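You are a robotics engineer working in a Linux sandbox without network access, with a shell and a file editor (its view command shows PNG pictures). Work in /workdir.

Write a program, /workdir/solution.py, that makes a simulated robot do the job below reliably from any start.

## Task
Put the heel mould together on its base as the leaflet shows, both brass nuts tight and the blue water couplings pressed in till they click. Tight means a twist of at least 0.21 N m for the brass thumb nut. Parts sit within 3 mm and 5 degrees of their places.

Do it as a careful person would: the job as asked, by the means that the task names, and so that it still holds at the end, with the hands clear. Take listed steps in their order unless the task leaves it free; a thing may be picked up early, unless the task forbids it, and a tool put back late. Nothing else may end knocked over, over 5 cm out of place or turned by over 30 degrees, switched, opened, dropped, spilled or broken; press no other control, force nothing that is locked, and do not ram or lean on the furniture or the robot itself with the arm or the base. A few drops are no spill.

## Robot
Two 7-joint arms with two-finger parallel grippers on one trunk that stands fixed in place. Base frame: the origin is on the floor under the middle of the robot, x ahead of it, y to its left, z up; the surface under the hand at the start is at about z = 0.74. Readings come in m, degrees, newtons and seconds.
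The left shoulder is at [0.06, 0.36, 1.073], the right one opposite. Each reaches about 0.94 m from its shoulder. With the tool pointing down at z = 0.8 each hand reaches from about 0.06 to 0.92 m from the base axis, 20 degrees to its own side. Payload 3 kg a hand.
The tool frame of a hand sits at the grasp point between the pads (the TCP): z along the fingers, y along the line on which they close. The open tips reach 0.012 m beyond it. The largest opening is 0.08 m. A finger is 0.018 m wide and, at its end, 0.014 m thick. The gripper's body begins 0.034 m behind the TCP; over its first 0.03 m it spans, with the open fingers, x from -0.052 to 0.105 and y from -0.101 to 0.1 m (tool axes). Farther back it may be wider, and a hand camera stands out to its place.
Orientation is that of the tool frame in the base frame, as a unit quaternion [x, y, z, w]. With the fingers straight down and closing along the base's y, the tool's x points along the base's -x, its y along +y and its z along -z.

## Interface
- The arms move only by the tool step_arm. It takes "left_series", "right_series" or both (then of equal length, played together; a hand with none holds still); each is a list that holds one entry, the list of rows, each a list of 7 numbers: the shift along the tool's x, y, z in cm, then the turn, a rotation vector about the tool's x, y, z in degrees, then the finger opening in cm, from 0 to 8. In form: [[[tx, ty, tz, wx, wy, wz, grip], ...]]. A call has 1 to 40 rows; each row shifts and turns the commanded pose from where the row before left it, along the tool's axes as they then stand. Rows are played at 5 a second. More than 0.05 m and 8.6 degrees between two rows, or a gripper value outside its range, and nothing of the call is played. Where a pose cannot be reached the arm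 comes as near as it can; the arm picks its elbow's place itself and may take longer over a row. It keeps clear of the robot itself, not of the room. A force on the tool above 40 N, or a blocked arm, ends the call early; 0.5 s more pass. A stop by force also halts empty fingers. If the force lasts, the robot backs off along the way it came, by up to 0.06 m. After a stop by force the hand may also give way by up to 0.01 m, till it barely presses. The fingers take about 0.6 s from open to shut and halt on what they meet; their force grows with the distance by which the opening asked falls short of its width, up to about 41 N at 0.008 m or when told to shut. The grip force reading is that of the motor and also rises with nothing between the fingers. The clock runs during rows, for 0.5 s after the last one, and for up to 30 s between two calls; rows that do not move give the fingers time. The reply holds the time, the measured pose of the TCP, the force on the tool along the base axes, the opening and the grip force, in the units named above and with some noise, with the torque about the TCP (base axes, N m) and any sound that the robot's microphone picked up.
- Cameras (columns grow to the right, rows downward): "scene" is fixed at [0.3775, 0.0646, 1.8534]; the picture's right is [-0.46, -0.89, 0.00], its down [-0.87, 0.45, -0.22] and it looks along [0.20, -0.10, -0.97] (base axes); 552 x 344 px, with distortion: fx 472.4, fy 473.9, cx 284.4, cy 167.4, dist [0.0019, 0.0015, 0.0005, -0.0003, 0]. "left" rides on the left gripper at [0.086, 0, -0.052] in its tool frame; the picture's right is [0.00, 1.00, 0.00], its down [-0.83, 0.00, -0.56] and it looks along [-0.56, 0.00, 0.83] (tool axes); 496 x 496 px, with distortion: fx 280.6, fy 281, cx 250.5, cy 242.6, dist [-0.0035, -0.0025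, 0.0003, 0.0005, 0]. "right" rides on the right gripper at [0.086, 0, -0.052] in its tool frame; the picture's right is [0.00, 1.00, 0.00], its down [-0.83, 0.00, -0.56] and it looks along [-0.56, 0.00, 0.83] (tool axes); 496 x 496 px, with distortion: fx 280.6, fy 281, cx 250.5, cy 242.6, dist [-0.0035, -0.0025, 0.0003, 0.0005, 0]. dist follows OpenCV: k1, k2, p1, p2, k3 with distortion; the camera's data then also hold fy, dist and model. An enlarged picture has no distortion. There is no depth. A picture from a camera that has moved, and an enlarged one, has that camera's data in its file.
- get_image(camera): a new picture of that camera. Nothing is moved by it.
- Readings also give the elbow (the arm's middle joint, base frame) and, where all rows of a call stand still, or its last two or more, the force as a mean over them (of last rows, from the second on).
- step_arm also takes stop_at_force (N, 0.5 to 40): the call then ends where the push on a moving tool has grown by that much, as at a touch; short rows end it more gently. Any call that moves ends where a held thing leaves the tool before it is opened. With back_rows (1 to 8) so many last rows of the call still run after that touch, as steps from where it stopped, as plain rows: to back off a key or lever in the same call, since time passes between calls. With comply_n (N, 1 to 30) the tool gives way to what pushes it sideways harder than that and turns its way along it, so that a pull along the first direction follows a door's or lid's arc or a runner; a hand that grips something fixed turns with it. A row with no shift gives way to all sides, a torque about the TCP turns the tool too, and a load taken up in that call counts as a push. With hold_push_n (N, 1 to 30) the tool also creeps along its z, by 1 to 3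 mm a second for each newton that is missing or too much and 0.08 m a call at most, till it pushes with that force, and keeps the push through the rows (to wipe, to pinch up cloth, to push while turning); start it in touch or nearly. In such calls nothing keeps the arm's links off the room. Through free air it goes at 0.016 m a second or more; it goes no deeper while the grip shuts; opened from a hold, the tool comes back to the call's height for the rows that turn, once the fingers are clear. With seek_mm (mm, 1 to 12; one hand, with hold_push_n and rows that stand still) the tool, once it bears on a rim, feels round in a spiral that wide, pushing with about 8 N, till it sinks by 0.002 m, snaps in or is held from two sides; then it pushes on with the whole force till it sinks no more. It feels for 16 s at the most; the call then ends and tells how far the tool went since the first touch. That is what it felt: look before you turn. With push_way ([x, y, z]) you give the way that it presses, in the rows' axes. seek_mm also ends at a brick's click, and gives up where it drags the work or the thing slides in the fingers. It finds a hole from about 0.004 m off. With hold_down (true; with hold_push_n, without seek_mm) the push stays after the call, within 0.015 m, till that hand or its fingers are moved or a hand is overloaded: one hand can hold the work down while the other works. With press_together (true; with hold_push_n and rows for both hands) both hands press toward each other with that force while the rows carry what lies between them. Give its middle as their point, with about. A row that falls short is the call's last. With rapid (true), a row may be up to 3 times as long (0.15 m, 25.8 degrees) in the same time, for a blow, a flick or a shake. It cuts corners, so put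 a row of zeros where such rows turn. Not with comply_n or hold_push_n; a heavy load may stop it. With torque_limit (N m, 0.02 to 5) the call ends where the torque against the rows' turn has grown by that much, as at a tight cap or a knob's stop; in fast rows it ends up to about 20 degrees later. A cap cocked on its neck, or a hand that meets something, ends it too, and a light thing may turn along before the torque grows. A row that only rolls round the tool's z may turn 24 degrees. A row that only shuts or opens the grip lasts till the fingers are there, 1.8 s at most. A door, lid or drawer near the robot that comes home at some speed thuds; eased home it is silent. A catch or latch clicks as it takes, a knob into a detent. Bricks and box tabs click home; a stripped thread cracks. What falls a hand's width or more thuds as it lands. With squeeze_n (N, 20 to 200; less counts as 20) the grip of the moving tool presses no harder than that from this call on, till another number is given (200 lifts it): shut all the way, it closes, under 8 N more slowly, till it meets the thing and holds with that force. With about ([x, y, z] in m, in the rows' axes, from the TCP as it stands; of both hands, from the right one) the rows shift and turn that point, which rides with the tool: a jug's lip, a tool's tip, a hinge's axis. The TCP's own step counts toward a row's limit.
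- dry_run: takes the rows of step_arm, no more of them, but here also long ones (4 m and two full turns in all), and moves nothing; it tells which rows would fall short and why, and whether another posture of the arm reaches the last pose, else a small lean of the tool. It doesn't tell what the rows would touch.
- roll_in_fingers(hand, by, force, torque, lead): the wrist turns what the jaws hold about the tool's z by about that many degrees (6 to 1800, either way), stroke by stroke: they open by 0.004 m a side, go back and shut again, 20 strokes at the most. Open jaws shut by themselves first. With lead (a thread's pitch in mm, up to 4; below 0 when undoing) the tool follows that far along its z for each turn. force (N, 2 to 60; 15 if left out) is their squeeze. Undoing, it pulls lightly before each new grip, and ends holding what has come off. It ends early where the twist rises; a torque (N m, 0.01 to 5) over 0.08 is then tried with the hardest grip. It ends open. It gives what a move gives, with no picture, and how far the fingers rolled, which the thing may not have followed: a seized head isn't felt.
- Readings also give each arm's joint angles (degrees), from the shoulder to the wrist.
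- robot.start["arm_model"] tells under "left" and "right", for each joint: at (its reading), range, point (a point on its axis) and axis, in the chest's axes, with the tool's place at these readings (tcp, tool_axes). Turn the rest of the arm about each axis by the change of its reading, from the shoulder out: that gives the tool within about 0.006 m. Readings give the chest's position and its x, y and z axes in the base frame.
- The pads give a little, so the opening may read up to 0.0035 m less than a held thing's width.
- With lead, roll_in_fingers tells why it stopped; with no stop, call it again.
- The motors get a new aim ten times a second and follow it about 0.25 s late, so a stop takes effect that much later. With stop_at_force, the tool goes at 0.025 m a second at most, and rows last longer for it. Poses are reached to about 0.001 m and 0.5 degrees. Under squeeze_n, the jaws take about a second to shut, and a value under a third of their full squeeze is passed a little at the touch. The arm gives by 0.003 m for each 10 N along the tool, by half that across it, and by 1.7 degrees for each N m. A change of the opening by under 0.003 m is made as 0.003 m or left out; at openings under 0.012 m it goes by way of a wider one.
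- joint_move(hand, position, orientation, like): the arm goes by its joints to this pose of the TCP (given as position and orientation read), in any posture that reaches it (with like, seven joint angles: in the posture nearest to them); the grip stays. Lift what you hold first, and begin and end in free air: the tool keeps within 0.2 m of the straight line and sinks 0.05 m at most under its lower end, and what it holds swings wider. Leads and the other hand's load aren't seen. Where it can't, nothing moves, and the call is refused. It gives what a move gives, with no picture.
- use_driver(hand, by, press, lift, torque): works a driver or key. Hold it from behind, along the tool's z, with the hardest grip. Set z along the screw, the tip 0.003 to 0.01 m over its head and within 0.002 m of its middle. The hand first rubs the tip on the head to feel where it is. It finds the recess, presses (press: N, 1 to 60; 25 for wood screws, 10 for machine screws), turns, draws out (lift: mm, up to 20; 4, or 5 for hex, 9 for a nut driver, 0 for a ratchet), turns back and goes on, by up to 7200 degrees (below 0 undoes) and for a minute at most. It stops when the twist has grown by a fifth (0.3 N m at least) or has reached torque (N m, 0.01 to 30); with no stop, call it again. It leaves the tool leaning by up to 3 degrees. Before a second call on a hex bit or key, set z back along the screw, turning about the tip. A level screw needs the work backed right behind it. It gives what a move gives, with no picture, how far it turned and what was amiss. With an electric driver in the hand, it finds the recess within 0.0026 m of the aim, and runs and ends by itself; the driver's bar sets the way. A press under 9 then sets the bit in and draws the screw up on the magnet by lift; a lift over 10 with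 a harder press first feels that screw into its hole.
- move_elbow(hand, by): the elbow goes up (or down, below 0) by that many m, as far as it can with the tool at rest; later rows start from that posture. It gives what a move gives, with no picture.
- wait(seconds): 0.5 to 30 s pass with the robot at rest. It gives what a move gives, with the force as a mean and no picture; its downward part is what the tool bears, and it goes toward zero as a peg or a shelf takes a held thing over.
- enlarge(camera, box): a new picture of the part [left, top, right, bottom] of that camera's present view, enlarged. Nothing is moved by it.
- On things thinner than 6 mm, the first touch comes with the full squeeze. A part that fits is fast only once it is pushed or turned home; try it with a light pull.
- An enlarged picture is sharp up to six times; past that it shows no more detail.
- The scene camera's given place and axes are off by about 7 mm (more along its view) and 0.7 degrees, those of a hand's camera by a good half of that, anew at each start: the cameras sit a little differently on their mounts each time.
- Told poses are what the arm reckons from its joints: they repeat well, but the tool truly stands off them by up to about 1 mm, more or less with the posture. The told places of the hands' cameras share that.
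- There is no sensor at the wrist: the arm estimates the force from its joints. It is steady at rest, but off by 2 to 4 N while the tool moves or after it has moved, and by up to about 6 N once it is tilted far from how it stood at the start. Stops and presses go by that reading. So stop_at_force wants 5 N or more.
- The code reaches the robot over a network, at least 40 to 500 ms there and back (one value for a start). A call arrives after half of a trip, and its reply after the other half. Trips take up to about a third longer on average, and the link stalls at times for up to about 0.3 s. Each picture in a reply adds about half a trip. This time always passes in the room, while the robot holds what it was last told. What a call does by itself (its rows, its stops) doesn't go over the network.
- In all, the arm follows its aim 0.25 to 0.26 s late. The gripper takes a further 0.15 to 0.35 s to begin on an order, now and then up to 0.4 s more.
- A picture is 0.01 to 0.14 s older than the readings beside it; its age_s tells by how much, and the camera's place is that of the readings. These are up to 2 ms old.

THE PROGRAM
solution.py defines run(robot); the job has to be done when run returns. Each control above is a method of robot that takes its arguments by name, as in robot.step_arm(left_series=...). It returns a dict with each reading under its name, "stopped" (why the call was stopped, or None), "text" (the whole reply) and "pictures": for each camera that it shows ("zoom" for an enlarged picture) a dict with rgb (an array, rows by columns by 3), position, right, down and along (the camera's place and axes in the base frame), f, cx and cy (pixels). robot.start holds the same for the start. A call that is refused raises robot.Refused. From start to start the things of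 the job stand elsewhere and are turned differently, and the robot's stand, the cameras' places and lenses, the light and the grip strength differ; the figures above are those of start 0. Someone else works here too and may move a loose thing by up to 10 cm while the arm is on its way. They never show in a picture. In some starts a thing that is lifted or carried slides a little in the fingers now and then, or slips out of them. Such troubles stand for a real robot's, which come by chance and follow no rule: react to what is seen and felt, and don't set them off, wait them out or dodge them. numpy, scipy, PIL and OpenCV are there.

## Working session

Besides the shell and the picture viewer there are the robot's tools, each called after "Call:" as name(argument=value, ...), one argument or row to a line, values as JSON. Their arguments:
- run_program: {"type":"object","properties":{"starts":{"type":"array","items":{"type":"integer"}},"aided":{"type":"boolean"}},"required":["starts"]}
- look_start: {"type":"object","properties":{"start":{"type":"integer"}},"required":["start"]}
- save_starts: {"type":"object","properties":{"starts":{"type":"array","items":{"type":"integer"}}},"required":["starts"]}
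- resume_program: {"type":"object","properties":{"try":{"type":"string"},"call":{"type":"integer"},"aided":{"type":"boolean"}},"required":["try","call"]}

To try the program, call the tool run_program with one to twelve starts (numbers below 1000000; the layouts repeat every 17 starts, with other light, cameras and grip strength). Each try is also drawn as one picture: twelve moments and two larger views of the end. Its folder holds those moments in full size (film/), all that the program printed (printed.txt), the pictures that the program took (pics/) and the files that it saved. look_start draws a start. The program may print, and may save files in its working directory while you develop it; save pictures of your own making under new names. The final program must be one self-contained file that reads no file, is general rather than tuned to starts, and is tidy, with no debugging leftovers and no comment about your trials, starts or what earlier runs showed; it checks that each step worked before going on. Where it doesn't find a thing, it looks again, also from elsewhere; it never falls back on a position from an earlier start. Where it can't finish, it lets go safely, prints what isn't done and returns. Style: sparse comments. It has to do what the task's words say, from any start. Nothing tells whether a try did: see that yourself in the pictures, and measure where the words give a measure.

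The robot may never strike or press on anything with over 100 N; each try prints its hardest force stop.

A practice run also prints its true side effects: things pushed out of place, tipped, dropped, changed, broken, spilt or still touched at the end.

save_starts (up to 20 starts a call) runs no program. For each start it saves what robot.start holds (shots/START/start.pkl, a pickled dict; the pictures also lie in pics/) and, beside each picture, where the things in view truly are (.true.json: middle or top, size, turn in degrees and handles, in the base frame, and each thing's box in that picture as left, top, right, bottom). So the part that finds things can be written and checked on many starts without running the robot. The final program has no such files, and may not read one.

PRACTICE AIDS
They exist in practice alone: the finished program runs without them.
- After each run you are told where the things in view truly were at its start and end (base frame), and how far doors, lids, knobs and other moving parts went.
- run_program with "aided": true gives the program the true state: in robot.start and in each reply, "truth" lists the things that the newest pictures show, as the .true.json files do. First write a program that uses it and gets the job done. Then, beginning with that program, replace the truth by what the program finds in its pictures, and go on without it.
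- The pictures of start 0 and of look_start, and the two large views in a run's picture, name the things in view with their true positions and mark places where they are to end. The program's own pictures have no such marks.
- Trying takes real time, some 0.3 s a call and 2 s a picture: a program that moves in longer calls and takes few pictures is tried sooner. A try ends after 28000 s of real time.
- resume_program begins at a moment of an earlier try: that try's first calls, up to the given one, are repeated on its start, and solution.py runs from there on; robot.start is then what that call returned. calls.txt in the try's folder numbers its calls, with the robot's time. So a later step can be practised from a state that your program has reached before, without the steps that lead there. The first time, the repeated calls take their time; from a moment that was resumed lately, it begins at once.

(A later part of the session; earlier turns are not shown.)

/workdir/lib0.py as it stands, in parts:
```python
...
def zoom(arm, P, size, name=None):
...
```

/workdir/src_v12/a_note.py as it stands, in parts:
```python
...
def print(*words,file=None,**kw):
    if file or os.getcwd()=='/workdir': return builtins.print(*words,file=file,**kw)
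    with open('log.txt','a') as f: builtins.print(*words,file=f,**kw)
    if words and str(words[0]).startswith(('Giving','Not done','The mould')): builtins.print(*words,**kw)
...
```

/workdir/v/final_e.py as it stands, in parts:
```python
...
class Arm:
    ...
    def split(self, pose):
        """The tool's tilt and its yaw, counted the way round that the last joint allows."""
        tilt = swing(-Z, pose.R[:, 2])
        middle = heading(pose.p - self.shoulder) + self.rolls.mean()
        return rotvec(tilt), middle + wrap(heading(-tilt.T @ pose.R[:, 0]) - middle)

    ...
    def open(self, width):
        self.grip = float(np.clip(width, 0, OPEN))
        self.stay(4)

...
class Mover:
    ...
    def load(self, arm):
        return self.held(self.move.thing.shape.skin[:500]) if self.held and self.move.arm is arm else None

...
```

Call:
run_program(
  starts=[129,130,131,132,133,134],
)

```text
start 129: the program ran to its end; ended at 1724 s after 789 calls; force stops 0; side effects: none; picture: runs/068_start129/film.png
truly, at the start (base frame, m): mould cover plate middle [0.759, -0.021, 0.748], turned -91.0 degrees; core pin middle [0.608, -0.301, 0.758], turned 5.0 degrees; cavity block middle [0.532, -0.04, 0.766], turned -66.0 degrees; cavity block middle [0.379, 0.2, 0.766], turned 43.0 degrees; brass locking block middle [0.504, -0.146, 0.761], turned -166.0 degrees; seat core middle [0.463, 0.143, 0.748], turned 64.0 degrees; guide pillar middle [0.772, 0.196, 0.792], turned -107.0 degrees; copper sprue bush middle [0.54, 0.069, 0.756], turned -90.0 degrees; core pin middle [0.698, 0.035, 0.758], turned 3.0 degrees; cavity block middle [0.446, -0.197, 0.766], turned -177.0 degrees; cavity block middle [0.756, -0.215, 0.766], turned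 -84.0 degrees; brass locking block middle [0.381, -0.17, 0.761], turned 166.0 degrees; seat core middle [0.58, -0.373, 0.748], turned -97.0 degrees; guide pillar middle [0.777, -0.317, 0.792], turned -104.0 degrees; copper sprue bush middle [0.766, -0.38, 0.756], turned -12.0 degrees; brass thumb nut middle [0.793, 0.296, 0.749], turned 50.0 degrees
truly, at the end (base frame, m): mould cover plate middle [0.636, -0.046, 0.831], turned -90.0 degrees; cavity block middle [0.635, -0.027, 0.786], turned -90.0 degrees; cavity block middle [0.635, 0.002, 0.786], turned 90.0 degrees; brass locking block middle [0.635, -0.113, 0.781], turned 90.0 degrees; seat core middle [0.635, -0.013, 0.815], turned 64.0 degrees; guide pillar middle [0.635, 0.051, 0.794], turned -170.0 degrees; copper sprue bush middle [0.636, -0.078, 0.832], turned 2.0 degrees; core pin middle [0.635, -0.077, 0.764], turned 1.0 degrees; cavity block middle [0.635, -0.092, 0.786], turned -90.0 degrees; cavity block middle [0.635, -0.063, 0.786], turned 90.0 degrees; seat core middle [0.635, -0.077, 0.815], turned 159.0 degrees; guide pillar middle [0.635, -0.141, 0.794], turned -120.0 degrees; copper sprue bush middle [0.636, -0.014, 0.832], turned -41.0 degrees; brass thumb nut middle [0.635, 0.083, 0.845], turned -163.0 degrees; water coupling middle [0.636, -0.109, 0.846], turned -49.0 degrees; brass thumb nut middle [0.635, -0.173, 0.845], turned 128.0 degrees
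Retrying: the core pin has slid too far in the fingers
Retrying: the thumb nut is not where it was
The mould is assembled.

start 130: the program ran to its end; ended at 2024 s after 911 calls; force stops 0; side effects: none; picture: runs/068_start130/film.png
truly, at the start (base frame, m): mould cover plate middle [0.769, -0.049, 0.748], turned -87.0 degrees; core pin middle [0.703, -0.078, 0.758], turned 112.0 degrees; cavity block middle [0.741, 0.165, 0.766], turned 141.0 degrees; cavity block middle [0.553, 0.2, 0.766], turned -90.0 degrees; brass locking block middle [0.518, 0.102, 0.761], turned 80.0 degrees; seat core middle [0.832, 0.251, 0.748], turned 94.0 degrees; guide pillar middle [0.698, 0.274, 0.792], turned -82.0 degrees; copper sprue bush middle [0.495, 0.012, 0.756], turned -158.0 degrees; core pin middle [0.516, -0.374, 0.758], turned -63.0 degrees; cavity block middle [0.386, -0.144, 0.766], turned 2.0 degrees; cavity block middle [0.715, -0.244, 0.766], turned -9.0 degrees; brass locking block middle [0.52, -0.058, 0.761], turned -11.0 degrees; seat core middle [0.602, -0.249, 0.748], turned -160.0 degrees; guide pillar middle [0.724, -0.322, 0.792], turned -86.0 degrees; copper sprue bush middle [0.522, -0.274, 0.756], turned 65.0 degrees; brass thumb nut middle [0.411, 0.138, 0.749], turned 79.0 degrees
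truly, at the end (base frame, m): mould cover plate middle [0.635, -0.044, 0.831], turned -90.0 degrees; core pin middle [0.635, -0.012, 0.764], turned -68.0 degrees; cavity block middle [0.635, -0.062, 0.786], turned 90.0 degrees; cavity block middle [0.635, -0.027, 0.786], turned -90.0 degrees; brass locking block middle [0.635, 0.023, 0.781], turned 90.0 degrees; seat core middle [0.635, -0.076, 0.815], turned 64.0 degrees; guide pillar middle [0.635, 0.051, 0.794], turned -30.0 degrees; copper sprue bush middle [0.635, -0.012, 0.832], turned 114.0 degrees; cavity block middle [0.635, 0.002, 0.786], turned 90.0 degrees; cavity block middle [0.635, -0.091, 0.786], turned -90.0 degrees; brass locking block middle [0.635, -0.113, 0.781], turned -90.0 degrees; seat core middle [0.635, -0.013, 0.815], turned -100.0 degrees; guide pillar middle [0.635, -0.141, 0.794], turned 122.0 degrees; copper sprue bush middle [0.635, -0.077, 0.832], turned -35.0 degrees; brass thumb nut middle [0.635, -0.173, 0.845], turned 165.0 degrees; water coupling middle [0.635, -0.108, 0.846], turned -116.0 degrees
Retrying: the grip on the water coupling failed
Retrying: the water coupling lies otherwise than thought
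Retrying: the core pin slipped out
Retrying: the thumb nut slipped out
Retrying: the sprue bush slipped out
Retrying: the sprue bush slipped out
The mould is assembled.

start 131: the program ran to its end; ended at 1708 s after 780 calls; force stops 0; side effects: none; picture: runs/068_start131/film.png
truly, at the start (base frame, m): mould cover plate middle [0.76, -0.045, 0.748], turned -90.0 degrees; core pin middle [0.766, 0.145, 0.758], turned -90.0 degrees; cavity block middle [0.541, 0.143, 0.766], turned 99.0 degrees; cavity block middle [0.658, 0.148, 0.766], turned -110.0 degrees; brass locking block middle [0.596, 0.214, 0.761], turned -179.0 degrees; seat core middle [0.411, -0.081, 0.748], turned 58.0 degrees; guide pillar middle [0.843, 0.237, 0.792], turned -81.0 degrees; copper sprue bush middle [0.583, 0.032, 0.756], turned 123.0 degrees; core pin middle [0.442, 0.084, 0.758], turned 16.0 degrees; cavity block middle [0.452, -0.336, 0.766], turned 136.0 degrees; cavity block middle [0.555, -0.244, 0.766], turned 85.0 degrees; brass locking block middle [0.884, -0.341, 0.761], turned -108.0 degrees; seat core middle [0.422, -0.226, 0.748], turned -24.0 degrees; guide pillar middle [0.716, -0.317, 0.792], turned -61.0 degrees; copper sprue bush middle [0.813, -0.435, 0.756], turned 163.0 degrees; brass thumb nut middle [0.698, -0.133, 0.749], turned 100.0 degrees
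truly, at the end (base frame, m): mould cover plate middle [0.636, -0.046, 0.831], turned -90.0 degrees; core pin middle [0.635, -0.013, 0.764], turned -16.0 degrees; cavity block middle [0.635, 0.002, 0.786], turned 90.0 degrees; cavity block middle [0.635, -0.027, 0.786], turned -90.0 degrees; brass locking block middle [0.635, 0.023, 0.781], turned -90.0 degrees; seat core middle [0.635, -0.013, 0.815], turned -92.0 degrees; guide pillar middle [0.635, 0.051, 0.794], turned 134.0 degrees; copper sprue bush middle [0.636, -0.078, 0.832], turned -12.0 degrees; core pin middle [0.635, -0.077, 0.764], turned 136.0 degrees; cavity block middle [0.635, -0.092, 0.786], turned -90.0 degrees; cavity block middle [0.635, -0.063, 0.786], turned 90.0 degrees; brass locking block middle [0.635, -0.113, 0.781], turned -90.0 degrees; guide pillar middle [0.635, -0.141, 0.794], turned -147.0 degrees; copper sprue bush middle [0.636, -0.013, 0.832], turned -166.0 degrees; brass thumb nut middle [0.635, -0.173, 0.845], turned -131.0 degrees; water coupling middle [0.636, -0.11, 0.846], turned -6.0 degrees
Retrying: the cavity block is not where it was
The mould is assembled.

start 132: the program ran to its end; ended at 1532 s after 702 calls; force stops 0; side effects: none; picture: runs/068_start132/film.png
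truly, at the start (base frame, m): mould cover plate middle [0.739, 0.106, 0.748], turned -84.0 degrees; core pin middle [0.623, 0.38, 0.758], turned 86.0 degrees; cavity block middle [0.655, 0.246, 0.766], turned -92.0 degrees; cavity block middle [0.354, 0.262, 0.766], turned 74.0 degrees; brass locking block middle [0.752, 0.286, 0.761], turned -102.0 degrees; seat core middle [0.513, 0.228, 0.748], turned 28.0 degrees; guide pillar middle [0.675, 0.306, 0.792], turned -87.0 degrees; copper sprue bush middle [0.458, 0.331, 0.756], turned 45.0 degrees; core pin middle [0.424, 0.001, 0.758], turned 162.0 degrees; cavity block middle [0.481, -0.13, 0.766], turned -124.0 degrees; cavity block middle [0.742, -0.159, 0.766], turned -162.0 degrees; brass locking block middle [0.44, -0.196, 0.761], turned 72.0 degrees; seat core middle [0.427, -0.28, 0.748], turned -73.0 degrees; guide pillar middle [0.668, -0.228, 0.792], turned -64.0 degrees; copper sprue bush middle [0.522, -0.065, 0.756], turned 122.0 degrees; brass thumb nut middle [0.542, 0.027, 0.749], turned -116.0 degrees
truly, at the end (base frame, m): mould cover plate middle [0.635, 0.054, 0.831], turned 90.0 degrees; core pin middle [0.635, 0.087, 0.764], turned 89.0 degrees; cavity block middle [0.635, 0.073, 0.786], turned -90.0 degrees; cavity block middle [0.635, 0.102, 0.786], turned 90.0 degrees; brass locking block middle [0.635, -0.013, 0.781], turned -90.0 degrees; seat core middle [0.635, 0.088, 0.815], turned 28.0 degrees; guide pillar middle [0.635, 0.151, 0.794], turned 136.0 degrees; copper sprue bush middle [0.635, 0.087, 0.832], turned 0.0 degrees; core pin middle [0.635, 0.022, 0.764], turned 162.0 degrees; cavity block middle [0.635, 0.008, 0.786], turned -90.0 degrees; cavity block middle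 [0.635, 0.037, 0.786], turned 90.0 degrees; brass locking block middle [0.635, 0.123, 0.781], turned 90.0 degrees; seat core middle [0.635, 0.022, 0.815], turned -43.0 degrees; guide pillar middle [0.635, -0.041, 0.794], turned -90.0 degrees; copper sprue bush middle [0.635, 0.022, 0.832], turned 162.0 degrees; brass thumb nut middle [0.635, -0.073, 0.845], turned 180.0 degrees
Retrying: the water coupling is not where it was
The mould is assembled.

start 133: the program ran to its end; ended at 1960 s after 905 calls; force stops 0; side effects: none; picture: runs/068_start133/film.png
truly, at the start (base frame, m): mould cover plate middle [0.768, 0.106, 0.748], turned -92.0 degrees; core pin middle [0.55, 0.186, 0.758], turned 61.0 degrees; cavity block middle [0.338, 0.277, 0.766], turned -14.0 degrees; cavity block middle [0.676, 0.238, 0.766], turned 92.0 degrees; brass locking block middle [0.837, 0.359, 0.761], turned -12.0 degrees; seat core middle [0.591, 0.282, 0.748], turned -110.0 degrees; guide pillar middle [0.768, 0.367, 0.792], turned -90.0 degrees; copper sprue bush middle [0.539, 0.144, 0.756], turned -86.0 degrees; core pin middle [0.478, 0.001, 0.758], turned -161.0 degrees; cavity block middle [0.523, -0.104, 0.766], turned 83.0 degrees; cavity block middle [0.829, -0.28, 0.766], turned 119.0 degrees; brass locking block middle [0.554, 0.002, 0.761], turned -40.0 degrees; seat core middle [0.607, -0.153, 0.748], turned 81.0 degrees; guide pillar middle [0.732, -0.255, 0.792], turned -99.0 degrees; copper sprue bush middle [0.797, -0.148, 0.756], turned -163.0 degrees; brass thumb nut middle [0.527, 0.264, 0.749], turned -15.0 degrees
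truly, at the end (base frame, m): mould cover plate middle [0.634, 0.055, 0.831], turned -90.0 degrees; core pin middle [0.635, 0.023, 0.764], turned -86.0 degrees; cavity block middle [0.635, 0.008, 0.786], turned -90.0 degrees; cavity block middle [0.635, 0.073, 0.786], turned -90.0 degrees; brass locking block middle [0.635, -0.013, 0.781], turned 90.0 degrees; seat core middle [0.635, 0.087, 0.815], turned 55.0 degrees; guide pillar middle [0.635, 0.151, 0.794], turned -45.0 degrees; copper sprue bush middle [0.635, 0.087, 0.832], turned -143.0 degrees; core pin middle [0.635, 0.087, 0.764], turned -160.0 degrees; cavity block middle [0.635, 0.102, 0.786], turned 90.0 degrees; cavity block middle [0.635, 0.037, 0.786], turned 90.0 degrees; brass locking block middle [0.635, 0.123, 0.781], turned -90.0 degrees; guide pillar middle [0.635, -0.041, 0.794], turned -74.0 degrees; copper sprue bush middle [0.634, 0.022, 0.832], turned 55.0 degrees; brass thumb nut middle [0.635, 0.183, 0.845], turned -32.0 degrees; water coupling middle [0.634, -0.01, 0.846], turned 113.0 degrees
Retrying: the water coupling slipped out
Retrying: the core pin slipped out
Retrying: the core pin slipped out
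Retrying: the thumb nut slipped out
Retrying: the sprue bush slipped out
The mould is assembled.

start 134: the program ran to its end; ended at 1639 s after 758 calls; force stops 0; side effects: none; picture: runs/068_start134/film.png
truly, at the start (base frame, m): mould cover plate middle [0.773, -0.045, 0.748], turned -93.0 degrees; core pin middle [0.709, -0.065, 0.758], turned 108.0 degrees; cavity block middle [0.484, 0.018, 0.766], turned 24.0 degrees; cavity block middle [0.683, 0.152, 0.766], turned 137.0 degrees; brass locking block middle [0.836, 0.272, 0.761], turned -37.0 degrees; seat core middle [0.487, 0.139, 0.748], turned -76.0 degrees; guide pillar middle [0.743, 0.262, 0.792], turned -80.0 degrees; copper sprue bush middle [0.576, 0.035, 0.756], turned -70.0 degrees; core pin middle [0.531, -0.22, 0.758], turned -43.0 degrees; cavity block middle [0.44, -0.348, 0.766], turned 141.0 degrees; cavity block middle [0.8, -0.375, 0.766], turned -133.0 degrees; brass locking block middle [0.896, -0.328, 0.761], turned 55.0 degrees; seat core middle [0.417, -0.218, 0.748], turned 140.0 degrees; guide pillar middle [0.687, -0.331, 0.792], turned -85.0 degrees; copper sprue bush middle [0.509, -0.292, 0.756], turned 105.0 degrees; brass thumb nut middle [0.697, 0.077, 0.749], turned 90.0 degrees
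truly, at the end (base frame, m): mould cover plate middle [0.635, -0.045, 0.831], turned -90.0 degrees; core pin middle [0.635, -0.012, 0.764], turned -146.0 degrees; cavity block middle [0.635, -0.063, 0.786], turned 90.0 degrees; cavity block middle [0.635, 0.002, 0.786], turned 90.0 degrees; brass locking block middle [0.635, 0.023, 0.781], turned -90.0 degrees; seat core middle [0.635, -0.013, 0.815], turned -75.0 degrees; guide pillar middle [0.635, 0.051, 0.794], turned -60.0 degrees; copper sprue bush middle [0.635, -0.078, 0.832], turned 79.0 degrees; cavity block middle [0.635, -0.092, 0.786], turned -90.0 degrees; cavity block middle [0.635, -0.027, 0.786], turned -90.0 degrees; seat core middle [0.635, -0.077, 0.815], turned 80.0 degrees; guide pillar middle [0.635, -0.141, 0.794], turned -126.0 degrees; copper sprue bush middle [0.636, -0.013, 0.832], turned 7.0 degrees; brass thumb nut middle [0.635, 0.083, 0.845], turned 133.0 degrees; water coupling middle [0.635, -0.109, 0.846], turned -2.0 degrees; brass thumb nut middle [0.635, -0.173, 0.845], turned -164.0 degrees
Retrying: the core pin slipped out
Retrying: the locking block lies otherwise than thought
Retrying: the water coupling lies otherwise than thought
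The mould is assembled.
```

```bash
cd /workdir; cat > t47.py <<'E'
import sys,glob,json,os,numpy as np,cv2
from PIL import Image
ims=[]
for d in sys.argv[1:]:
    fs=sorted(glob.glob(f'runs/{d}/pics/*.png'),key=lambda f:int(os.path.basename(f).split('_')[0]))
    z=[f for f in fs if 'zoom' in f][-1]; p=json.load(open(z[:-3]+'json')); n=int(os.path.basename(z).split('_')[0])
    hand=[f for f in fs if ('left' in f or 'right' in f) and int(os.path.basename(f).split('_')[0])<n][-1]
    hs=[f for f in fs if ('left' in f or 'right' in f) and abs(int(os.path.basename(f).split('_')[0])-n)<=2]
    hand=min(hs,key=lambda f:np.linalg.norm(np.subtract(json.load(open(f[:-3]+'json'))['position'],p['position'])))
    sc=[f for f in fs if 'scene' in f][-1]
    a=np.array(Image.open(hand).convert('RGB')); a=(255*(a/255.)**.75).astype(np.uint8)
    q=json.load(open(sc[:-3]+'json')); s=np.array(Image.open(sc).convert('RGB'))
    v=np.array([q['right'],q['down'],q['along']])@(np.array([.66,0,.8])-q['position']); u=np.array([q['cx'],q['cy']])+q['f']*v[:2]/v[2]
    s=cv2.resize(cv2.getRectSubPix(s,(248,150),(float(u[0]),float(u[1]))),None,fx=2,fy=2,interpolation=cv2.INTER_CUBIC)
    im=np.vstack([a,s]); cv2.putText(im,d[4:],(5,20),0,.7,(255,255,0),2); ims.append(im)
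while len(ims)%3: ims.append(0*ims[0])
Image.fromarray(np.vstack([np.hstack(ims[i:i+3]) for i in range(0,len(ims),3)])).save('v/a.png')
E
python3 t47.py 068_start{129..134}
```

```text
Traceback (most recent call last):
  File "/workdir/t47.py", line 9, in <module>
    hand=min(hs,key=lambda f:np.linalg.norm(np.subtract(json.load(open(f[:-3]+'json'))['position'],p['position'])))
ValueError: min() iterable argument is empty
```

View /workdir/v/a.png

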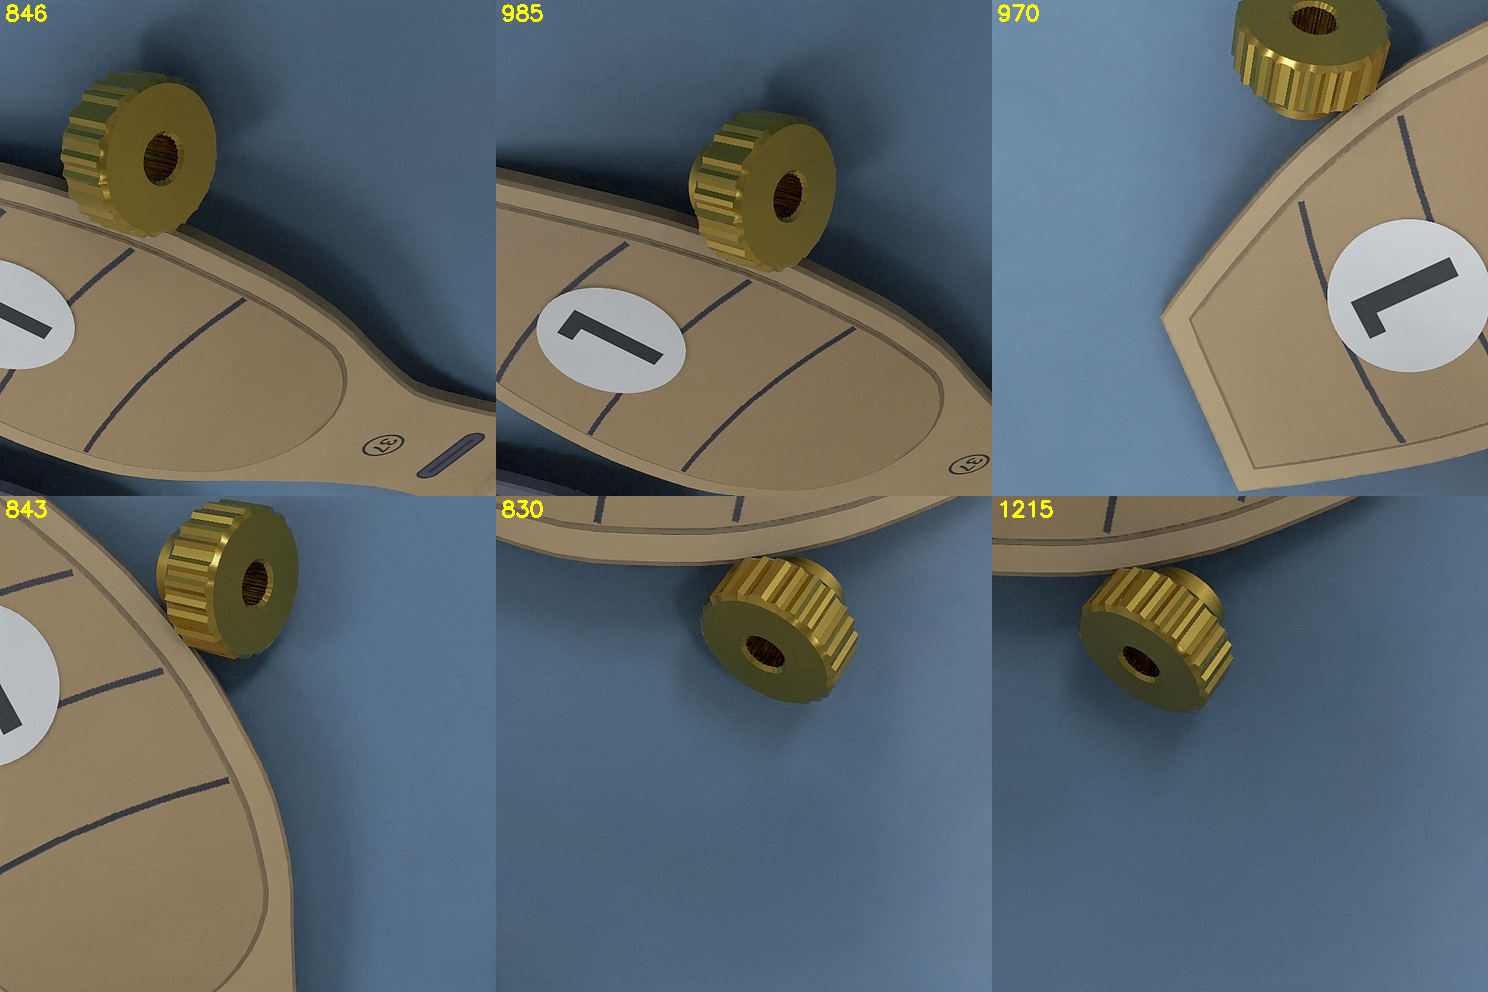

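```bash
cd /workdir && ls runs/068_start129/pics | sed 's/^[0-9]*_//' | sort | uniq -c; cat > t47.py <<'E'
import sys,glob,json,os,numpy as np,cv2
from PIL import Image
ims=[]
for d in sys.argv[1:]:
    z=sorted(glob.glob(f'runs/{d}/pics/*zoom.png'),key=lambda f:int(os.path.basename(f).split('_')[0]))[-1]
    a=np.array(Image.open(z).convert('RGB').resize((300,300))); a=(255*(a/255.)**.75).astype(np.uint8)
    e=np.array(Image.open(sorted(glob.glob(f'runs/{d}/film/*.png'))[-1]).convert('RGB').resize((480,300)))
    im=np.hstack([e,a]); cv2.putText(im,d[4:],(5,20),0,.7,(255,255,0),2); ims.append(im)
Image.fromarray(np.vstack([np.hstack(ims[i:i+2]) for i in range(0,len(ims),2)])).save('v/a.png')
E
python3 t47.py 068_start{129..134}; python3 -c "
from PIL import Image
print(Image.open('runs/068_start129/film.png').size)"
```

```text
      1 left.json
      1 left.png
      1 right.json
      1 right.png
      1 scene.json
      1 scene.png
    162 zoom.json
    162 zoom.png
(1280, 1000)
```

View /workdir/v/a.png

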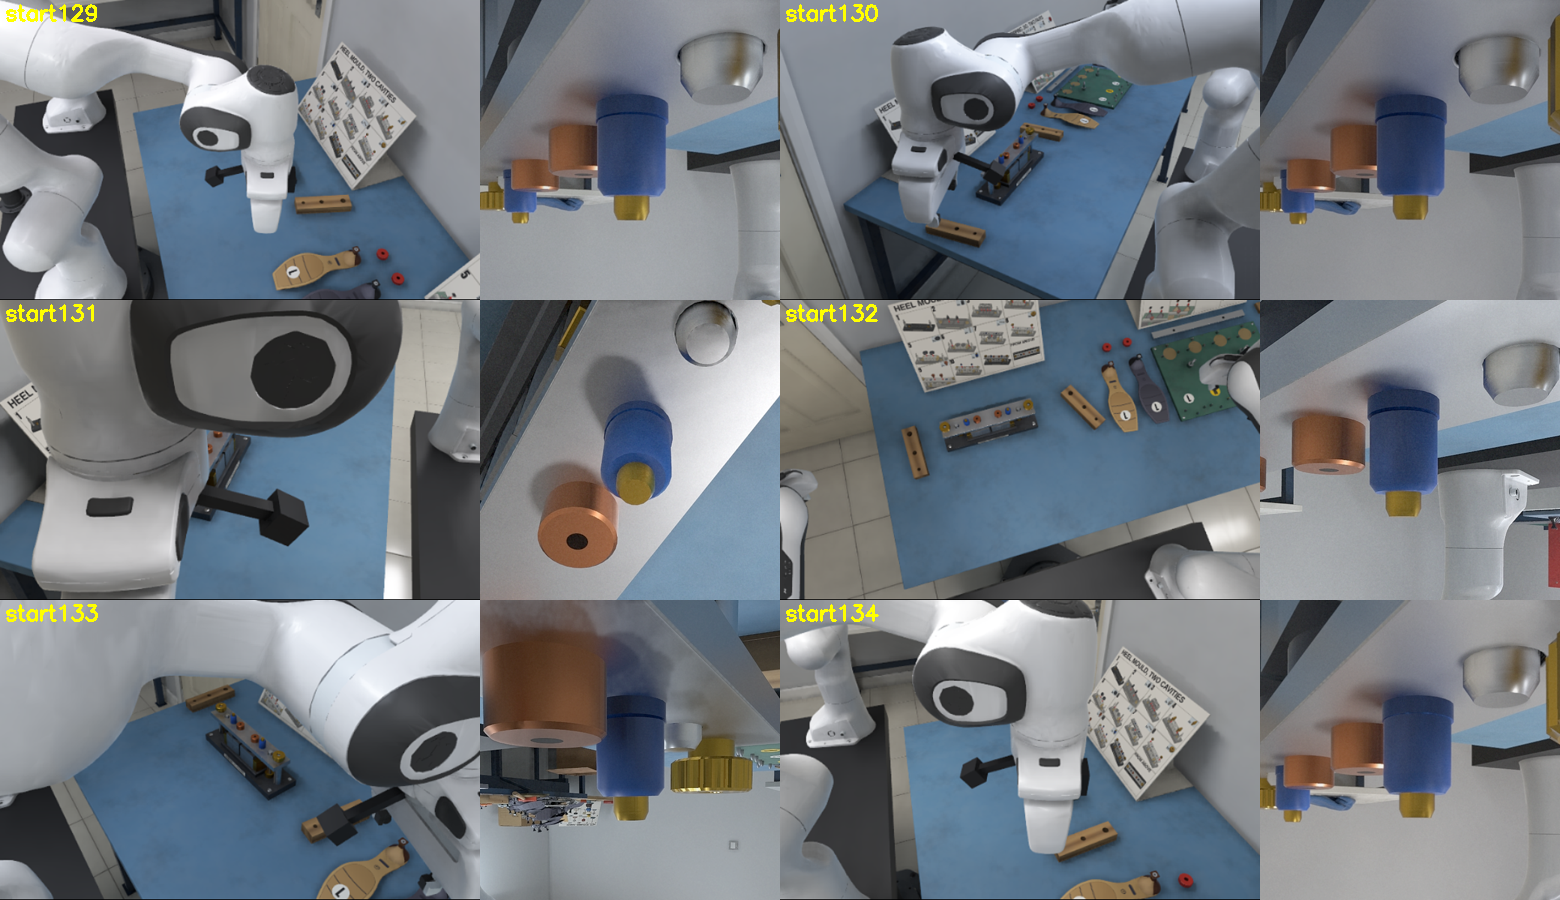

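```bash
cd /workdir && cmp solution.py v/final_e.py && echo same && wc -l solution.py && python3 -m py_compile solution.py && echo compiles && grep -n "open(\|truth\|pickle\|imwrite\|np.save" solution.py | head
```

```text
same
2361 solution.py
compiles
511:    def open(self, width):
1810:        arm.open(0)
1814:            arm.open(move.opening)
1960:            taker.open(0)
1965:        free.open(OPEN)
1990:            arm.open(max(arm.width, np.ptp(self.move.held(thing.shape.skin)[:, 1])) + 5 * MM)
1996:        arm.open(OPEN)
2049:            arm.open(0.04)
2055:            arm.open(0)
2072:        arm.open(pull.opening)
```

Call:
run_program(
  starts=[135,136,137,138],
)

```text
start 135: the program ran to its end; ended at 1712 s after 814 calls; force stops 0; side effects: none; picture: runs/069_start135/film.png
truly, at the start (base frame, m): mould cover plate middle [0.819, 0.064, 0.748], turned -89.0 degrees; core pin middle [0.578, -0.008, 0.758], turned -102.0 degrees; cavity block middle [0.464, 0.355, 0.766], turned -110.0 degrees; cavity block middle [0.498, 0.197, 0.766], turned 75.0 degrees; brass locking block middle [0.525, 0.274, 0.761], turned 72.0 degrees; seat core middle [0.478, 0.033, 0.748], turned -170.0 degrees; guide pillar middle [0.863, 0.346, 0.792], turned -82.0 degrees; copper sprue bush middle [0.603, 0.326, 0.756], turned 154.0 degrees; core pin middle [0.536, -0.089, 0.758], turned 119.0 degrees; cavity block middle [0.559, -0.148, 0.766], turned 88.0 degrees; cavity block middle [0.843, -0.305, 0.766], turned -102.0 degrees; brass locking block middle [0.651, -0.288, 0.761], turned -118.0 degrees; seat core middle [0.431, -0.054, 0.748], turned -2.0 degrees; guide pillar middle [0.841, -0.215, 0.792], turned -85.0 degrees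; copper sprue bush middle [0.505, -0.236, 0.756], turned 38.0 degrees; brass thumb nut middle [0.581, 0.158, 0.749], turned -114.0 degrees
truly, at the end (base frame, m): mould cover plate middle [0.686, 0.056, 0.831], turned -90.0 degrees; core pin middle [0.685, 0.088, 0.764], turned -102.0 degrees; cavity block middle [0.685, 0.009, 0.786], turned -90.0 degrees; cavity block middle [0.685, 0.102, 0.786], turned 90.0 degrees; brass locking block middle [0.685, 0.124, 0.781], turned 90.0 degrees; seat core middle [0.685, 0.088, 0.815], turned -169.0 degrees; guide pillar middle [0.685, 0.151, 0.794], turned 14.0 degrees; copper sprue bush middle [0.685, 0.089, 0.832], turned 150.0 degrees; cavity block middle [0.685, 0.038, 0.786], turned 90.0 degrees; cavity block middle [0.685, 0.073, 0.786], turned -90.0 degrees; seat core middle [0.685, 0.022, 0.815], turned 12.0 degrees; guide pillar middle [0.685, -0.041, 0.794], turned -45.0 degrees; copper sprue bush middle [0.685, 0.023, 0.832], turned 54.0 degrees; brass thumb nut middle [0.685, 0.183, 0.845], turned -146.0 degrees; water coupling middle [0.686, 0.119, 0.846], turned 4.0 degrees; brass thumb nut middle [0.685, -0.073, 0.845], turned -174.0 degrees
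Retrying: the water coupling is not where it was
Retrying: the cavity block slipped out
Retrying: the water coupling slipped out
The mould is assembled.

start 136: the program ran to its end; ended at 1672 s after 768 calls; force stops 0; side effects: none; picture: runs/069_start136/film.png
truly, at the start (base frame, m): mould cover plate middle [0.778, 0.011, 0.748], turned -87.0 degrees; core pin middle [0.53, 0.297, 0.758], turned -72.0 degrees; cavity block middle [0.442, 0.255, 0.766], turned -45.0 degrees; cavity block middle [0.607, 0.206, 0.766], turned 114.0 degrees; brass locking block middle [0.701, 0.085, 0.761], turned 149.0 degrees; seat core middle [0.526, -0.121, 0.748], turned -84.0 degrees; guide pillar middle [0.762, 0.305, 0.792], turned -80.0 degrees; copper sprue bush middle [0.545, 0.106, 0.756], turned 67.0 degrees; core pin middle [0.717, -0.062, 0.758], turned -55.0 degrees; cavity block middle [0.55, -0.225, 0.766], turned -36.0 degrees; cavity block middle [0.499, -0.319, 0.766], turned -139.0 degrees; brass locking block middle [0.701, -0.193, 0.761], turned 58.0 degrees; seat core middle [0.465, -0.203, 0.748], turned 34.0 degrees; guide pillar middle [0.765, -0.275, 0.792], turned -90.0 degrees; copper sprue bush middle [0.803, -0.337, 0.756], turned 126.0 degrees; brass thumb nut middle [0.418, 0.125, 0.749], turned -39.0 degrees
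truly, at the end (base frame, m): mould cover plate middle [0.635, 0.005, 0.831], turned -90.0 degrees; core pin middle [0.635, 0.037, 0.764], turned -72.0 degrees; cavity block middle [0.635, -0.042, 0.786], turned -90.0 degrees; cavity block middle [0.635, -0.013, 0.786], turned 90.0 degrees; brass locking block middle [0.635, -0.063, 0.781], turned 90.0 degrees; seat core middle [0.635, -0.027, 0.815], turned -84.0 degrees; guide pillar middle [0.635, 0.101, 0.794], turned 140.0 degrees; copper sprue bush middle [0.635, 0.037, 0.832], turned 8.0 degrees; core pin middle [0.635, -0.027, 0.764], turned -41.0 degrees; cavity block middle [0.635, 0.023, 0.786], turned -90.0 degrees; seat core middle [0.635, 0.038, 0.815], turned 31.0 degrees; guide pillar middle [0.635, -0.091, 0.794], turned -180.0 degrees; copper sprue bush middle [0.636, -0.027, 0.832], turned 34.0 degrees; brass thumb nut middle [0.635, -0.123, 0.845], turned 47.0 degrees; water coupling middle [0.635, -0.059, 0.846], turned -7.0 degrees; brass thumb nut middle [0.635, 0.133, 0.845], turned -86.0 degrees
The mould is assembled.

start 137: the program ran to its end; ended at 876 s after 466 calls; force stops 0; side effects: none; picture: runs/069_start137/film.png
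truly, at the start (base frame, m): mould cover plate middle [0.826, 0.101, 0.748], turned -90.0 degrees; core pin middle [0.575, 0.068, 0.758], turned -100.0 degrees; cavity block middle [0.489, 0.31, 0.766], turned -134.0 degrees; cavity block middle [0.775, 0.305, 0.766], turned 63.0 degrees; brass locking block middle [0.5, 0.233, 0.761], turned -124.0 degrees; seat core middle [0.602, 0.322, 0.748], turned -170.0 degrees; guide pillar middle [0.807, 0.419, 0.792], turned -74.0 degrees; copper sprue bush middle [0.751, 0.193, 0.756], turned -45.0 degrees; core pin middle [0.473, 0.046, 0.758], turned 115.0 degrees; cavity block middle [0.47, -0.025, 0.766], turned 83.0 degrees; cavity block middle [0.903, -0.254, 0.766], turned 97.0 degrees; brass locking block middle [0.608, 0.019, 0.761], turned 119.0 degrees; seat core middle [0.601, -0.102, 0.748], turned -89.0 degrees; guide pillar middle [0.826, -0.116, 0.792], turned -103.0 degrees; copper sprue bush middle [0.563, -0.246, 0.756], turned 158.0 degrees; brass thumb nut middle [0.585, 0.219, 0.749], turned 100.0 degrees
truly, at the end (base frame, m): mould cover plate middle [0.826, 0.101, 0.748], turned -90.0 degrees; core pin middle [0.575, 0.068, 0.758], turned -100.0 degrees; cavity block middle [0.489, 0.31, 0.766], turned -134.0 degrees; cavity block middle [0.775, 0.305, 0.766], turned 63.0 degrees; brass locking block middle [0.5, 0.233, 0.761], turned -124.0 degrees; seat core middle [0.602, 0.322, 0.748], turned -170.0 degrees; guide pillar middle [0.807, 0.419, 0.792], turned -74.0 degrees; copper sprue bush middle [0.751, 0.193, 0.756], turned -45.0 degrees; core pin middle [0.473, 0.046, 0.758], turned 115.0 degrees; cavity block middle [0.47, -0.025, 0.766], turned 83.0 degrees; cavity block middle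 [0.903, -0.254, 0.766], turned 97.0 degrees; brass locking block middle [0.608, 0.019, 0.761], turned 119.0 degrees; seat core middle [0.601, -0.102, 0.748], turned -89.0 degrees; guide pillar middle [0.826, -0.116, 0.792], turned -103.0 degrees; copper sprue bush middle [0.563, -0.246, 0.756], turned 158.0 degrees; brass thumb nut middle [0.585, 0.219, 0.749], turned 100.0 degrees
Giving up: the cover plate is not to be found
Not done: core pin at +32 mm, core pin at -32 mm, cavity block at +18 mm, cavity block at -18 mm, cavity block at +47 mm, cavity block at -47 mm, locking block at +69 mm, locking block at -69 mm, seat core at +32 mm, seat core at -32 mm, guide pillar at +96 mm, guide pillar at -96 mm, cover plate, thumb nut at +128 mm, thumb nut at -128 mm, sprue bush at +32 mm, sprue bush at -32 mm, water coupling at +64 mm, water coupling at -64 mm

start 138: the program ran to its end; ended at 2169 s after 854 calls; force stops 0; side effects: none; picture: runs/069_start138/film.png
truly, at the start (base frame, m): mould cover plate middle [0.878, 0.085, 0.748], turned -88.0 degrees; core pin middle [0.669, 0.162, 0.758], turned 47.0 degrees; cavity block middle [0.586, 0.297, 0.766], turned 51.0 degrees; cavity block middle [0.743, 0.307, 0.766], turned 34.0 degrees; brass locking block middle [0.821, 0.298, 0.761], turned 54.0 degrees; seat core middle [0.67, 0.379, 0.748], turned 97.0 degrees; guide pillar middle [0.865, 0.385, 0.792], turned -90.0 degrees; copper sprue bush middle [0.925, 0.409, 0.756], turned 84.0 degrees; core pin middle [0.806, 0.078, 0.758], turned 137.0 degrees; cavity block middle [0.522, -0.098, 0.766], turned 168.0 degrees; cavity block middle [0.624, -0.035, 0.766], turned -88.0 degrees; brass locking block middle [0.599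, 0.085, 0.761], turned 48.0 degrees; seat core middle [0.61, -0.114, 0.748], turned -93.0 degrees; guide pillar middle [0.878, -0.225, 0.792], turned -103.0 degrees; copper sprue bush middle [0.809, -0.112, 0.756], turned -163.0 degrees; brass thumb nut middle [0.797, 0.448, 0.749], turned -170.0 degrees
truly, at the end (base frame, m): mould cover plate middle [0.736, 0.104, 0.831], turned 90.0 degrees; core pin middle [0.735, 0.137, 0.764], turned -178.0 degrees; cavity block middle [0.735, 0.123, 0.786], turned -90.0 degrees; cavity block middle [0.735, 0.087, 0.786], turned 90.0 degrees; brass locking block middle [0.735, 0.173, 0.781], turned -90.0 degrees; seat core middle [0.735, 0.137, 0.815], turned 101.0 degrees; guide pillar middle [0.735, 0.201, 0.794], turned -6.0 degrees; copper sprue bush middle [0.736, 0.136, 0.832], turned -66.0 degrees; core pin middle [0.735, 0.073, 0.764], turned 153.0 degrees; cavity block middle [0.735, 0.058, 0.786], turned -90.0 degrees; cavity block middle [0.735, 0.152, 0.786], turned 90.0 degrees; brass locking block middle [0.735, 0.037, 0.781], turned 90.0 degrees; seat core middle [0.736, 0.073, 0.815], turned 152.0 degrees; guide pillar middle [0.735, 0.009, 0.794], turned -49.0 degrees; copper sprue bush middle [0.736, 0.072, 0.832], turned -164.0 degrees; brass thumb nut middle [0.735, 0.233, 0.845], turned -19.0 degrees
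Retrying: the cavity block slipped out
Retrying: the seat core slipped out
Retrying: the cover plate slipped out
The mould is assembled.
```

```bash
cd /workdir && cat t47.py | head -40; python3 t47.py 069_start135 069_start136 069_start138; ls runs/069_start137; ls runs/069_start137/pics | wc -l; ls runs/069_start137/pics | head -20; head -c 1500 runs/069_start137/calls.txt; grep -n "not to be found" solution.py
```

```text
import sys,glob,json,os,numpy as np,cv2
from PIL import Image
ims=[]
for d in sys.argv[1:]:
    z=sorted(glob.glob(f'runs/{d}/pics/*zoom.png'),key=lambda f:int(os.path.basename(f).split('_')[0]))[-1]
    a=np.array(Image.open(z).convert('RGB').resize((300,300))); a=(255*(a/255.)**.75).astype(np.uint8)
    e=np.array(Image.open(sorted(glob.glob(f'runs/{d}/film/*.png'))[-1]).convert('RGB').resize((480,300)))
    im=np.hstack([e,a]); cv2.putText(im,d[4:],(5,20),0,.7,(255,255,0),2); ims.append(im)
Image.fromarray(np.vstack([np.hstack(ims[i:i+2]) for i in range(0,len(ims),2)])).save('v/a.png')
calls.txt
film
film.png
pics
printed.txt
solution.py
352
000_left.json
000_left.png
000_right.json
000_right.png
000_scene.json
000_scene.png
006_zoom.json
006_zoom.png
007_zoom.json
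007_zoom.png
010_zoom.json
010_zoom.png
011_zoom.json
011_zoom.png
015_zoom.json
015_zoom.png
016_zoom.json
016_zoom.png
020_zoom.json
020_zoom.png
1 0.1 s dry_run
2 3.8 s step_arm
3 3.9 s dry_run
4 7.7 s step_arm
5 7.8 s enlarge
6 8.0 s enlarge
7 9.1 s dry_run
8 12.5 s step_arm
9 12.6 s enlarge
10 12.7 s enlarge
11 12.9 s dry_run
12 16.1 s step_arm
13 16.2 s enlarge
14 16.4 s enlarge
15 16.6 s dry_run
16 19.6 s step_arm
17 19.7 s enlarge
18 19.9 s enlarge
19 20.1 s dry_run
20 22.9 s step_arm
21 23.0 s enlarge
22 23.2 s enlarge
23 23.4 s dry_run
24 25.8 s step_arm
25 25.9 s enlarge
26 26.1 s enlarge
27 26.3 s dry_run
28 29.5 s step_arm
29 29.6 s enlarge
30 29.8 s enlarge
31 30.0 s dry_run
32 32.8 s step_arm
33 32.9 s enlarge
34 33.0 s enlarge
35 33.3 s dry_run
36 36.9 s step_arm
37 37.0 s enlarge
38 37.1 s enlarge
39 37.3 s dry_run
40 43.0 s step_arm
41 43.0 s enlarge
42 43.2 s enlarge
43 43.4 s dry_run
44 47.8 s step_arm
45 47.9 s enlarge
46 48.1 s enlarge
47 48.3 s dry_run
48 55.4 s step_arm
49 55.5 s dry_run
50 60.1 s step_arm
51 60.2 s enlarge
52 60.4 s enlarge
53 60.6 s dry_run
54 63.8 s step_arm
55 63.9 s enlarge
56 64.0 s enlarge
57 64.2 s dry_run
58 67.3 s step_arm
59 67.3 s enlarge
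60 67.5 s enlarge
61 67.7 s dry_run
62 70.5 s step_arm
63 70.6 s enlarge
64 70.8 s enlarge
65 71.2 s dry_run
66 73.5 s step_arm
67 73.6 s enlarge
68 73.8 s enlarge
69 74.0 s dry_run
70 77.2 s step_arm
71 77.3 s enlarge
72 77.5 s enlarge
73 77.7 s dry_run
74 80.5 s step_arm
75 80.6 s enlarge
76 80.8 s enlarge
77 81.0 s dry_run
78 84.6 s step_arm
79 84.7 s enlarge
80 84.9 s enlarge
81 85.1 s dry_run
82 90.7 s step_arm
83 90.8 s enlarge
2198:            raise Halt(f'the {shape.name} is not to be found')Traceback (most recent call last):
  File "/workdir/t47.py", line 9, in <module>
    Image.fromarray(np.vstack([np.hstack(ims[i:i+2]) for i in range(0,len(ims),2)])).save('v/a.png')
                    ~~~~~~~~~^^^^^^^^^^^^^^^^^^^^^^^^^^^^^^^^^^^^^^^^^^^^^^^^^^^^^^
    return _nx.concatenate(arrs, 0, dtype=dtype, casting=casting)
           ~~~~~~~~~~~~~~~^^^^^^^^^^^^^^^^^^^^^^^^^^^^^^^^^^^^^^^
ValueError: all the input array dimensions except for the concatenation axis must match exactly, but along dimension 1, the array at index 0 has size 1560 and the array at index 1 has size 780
```

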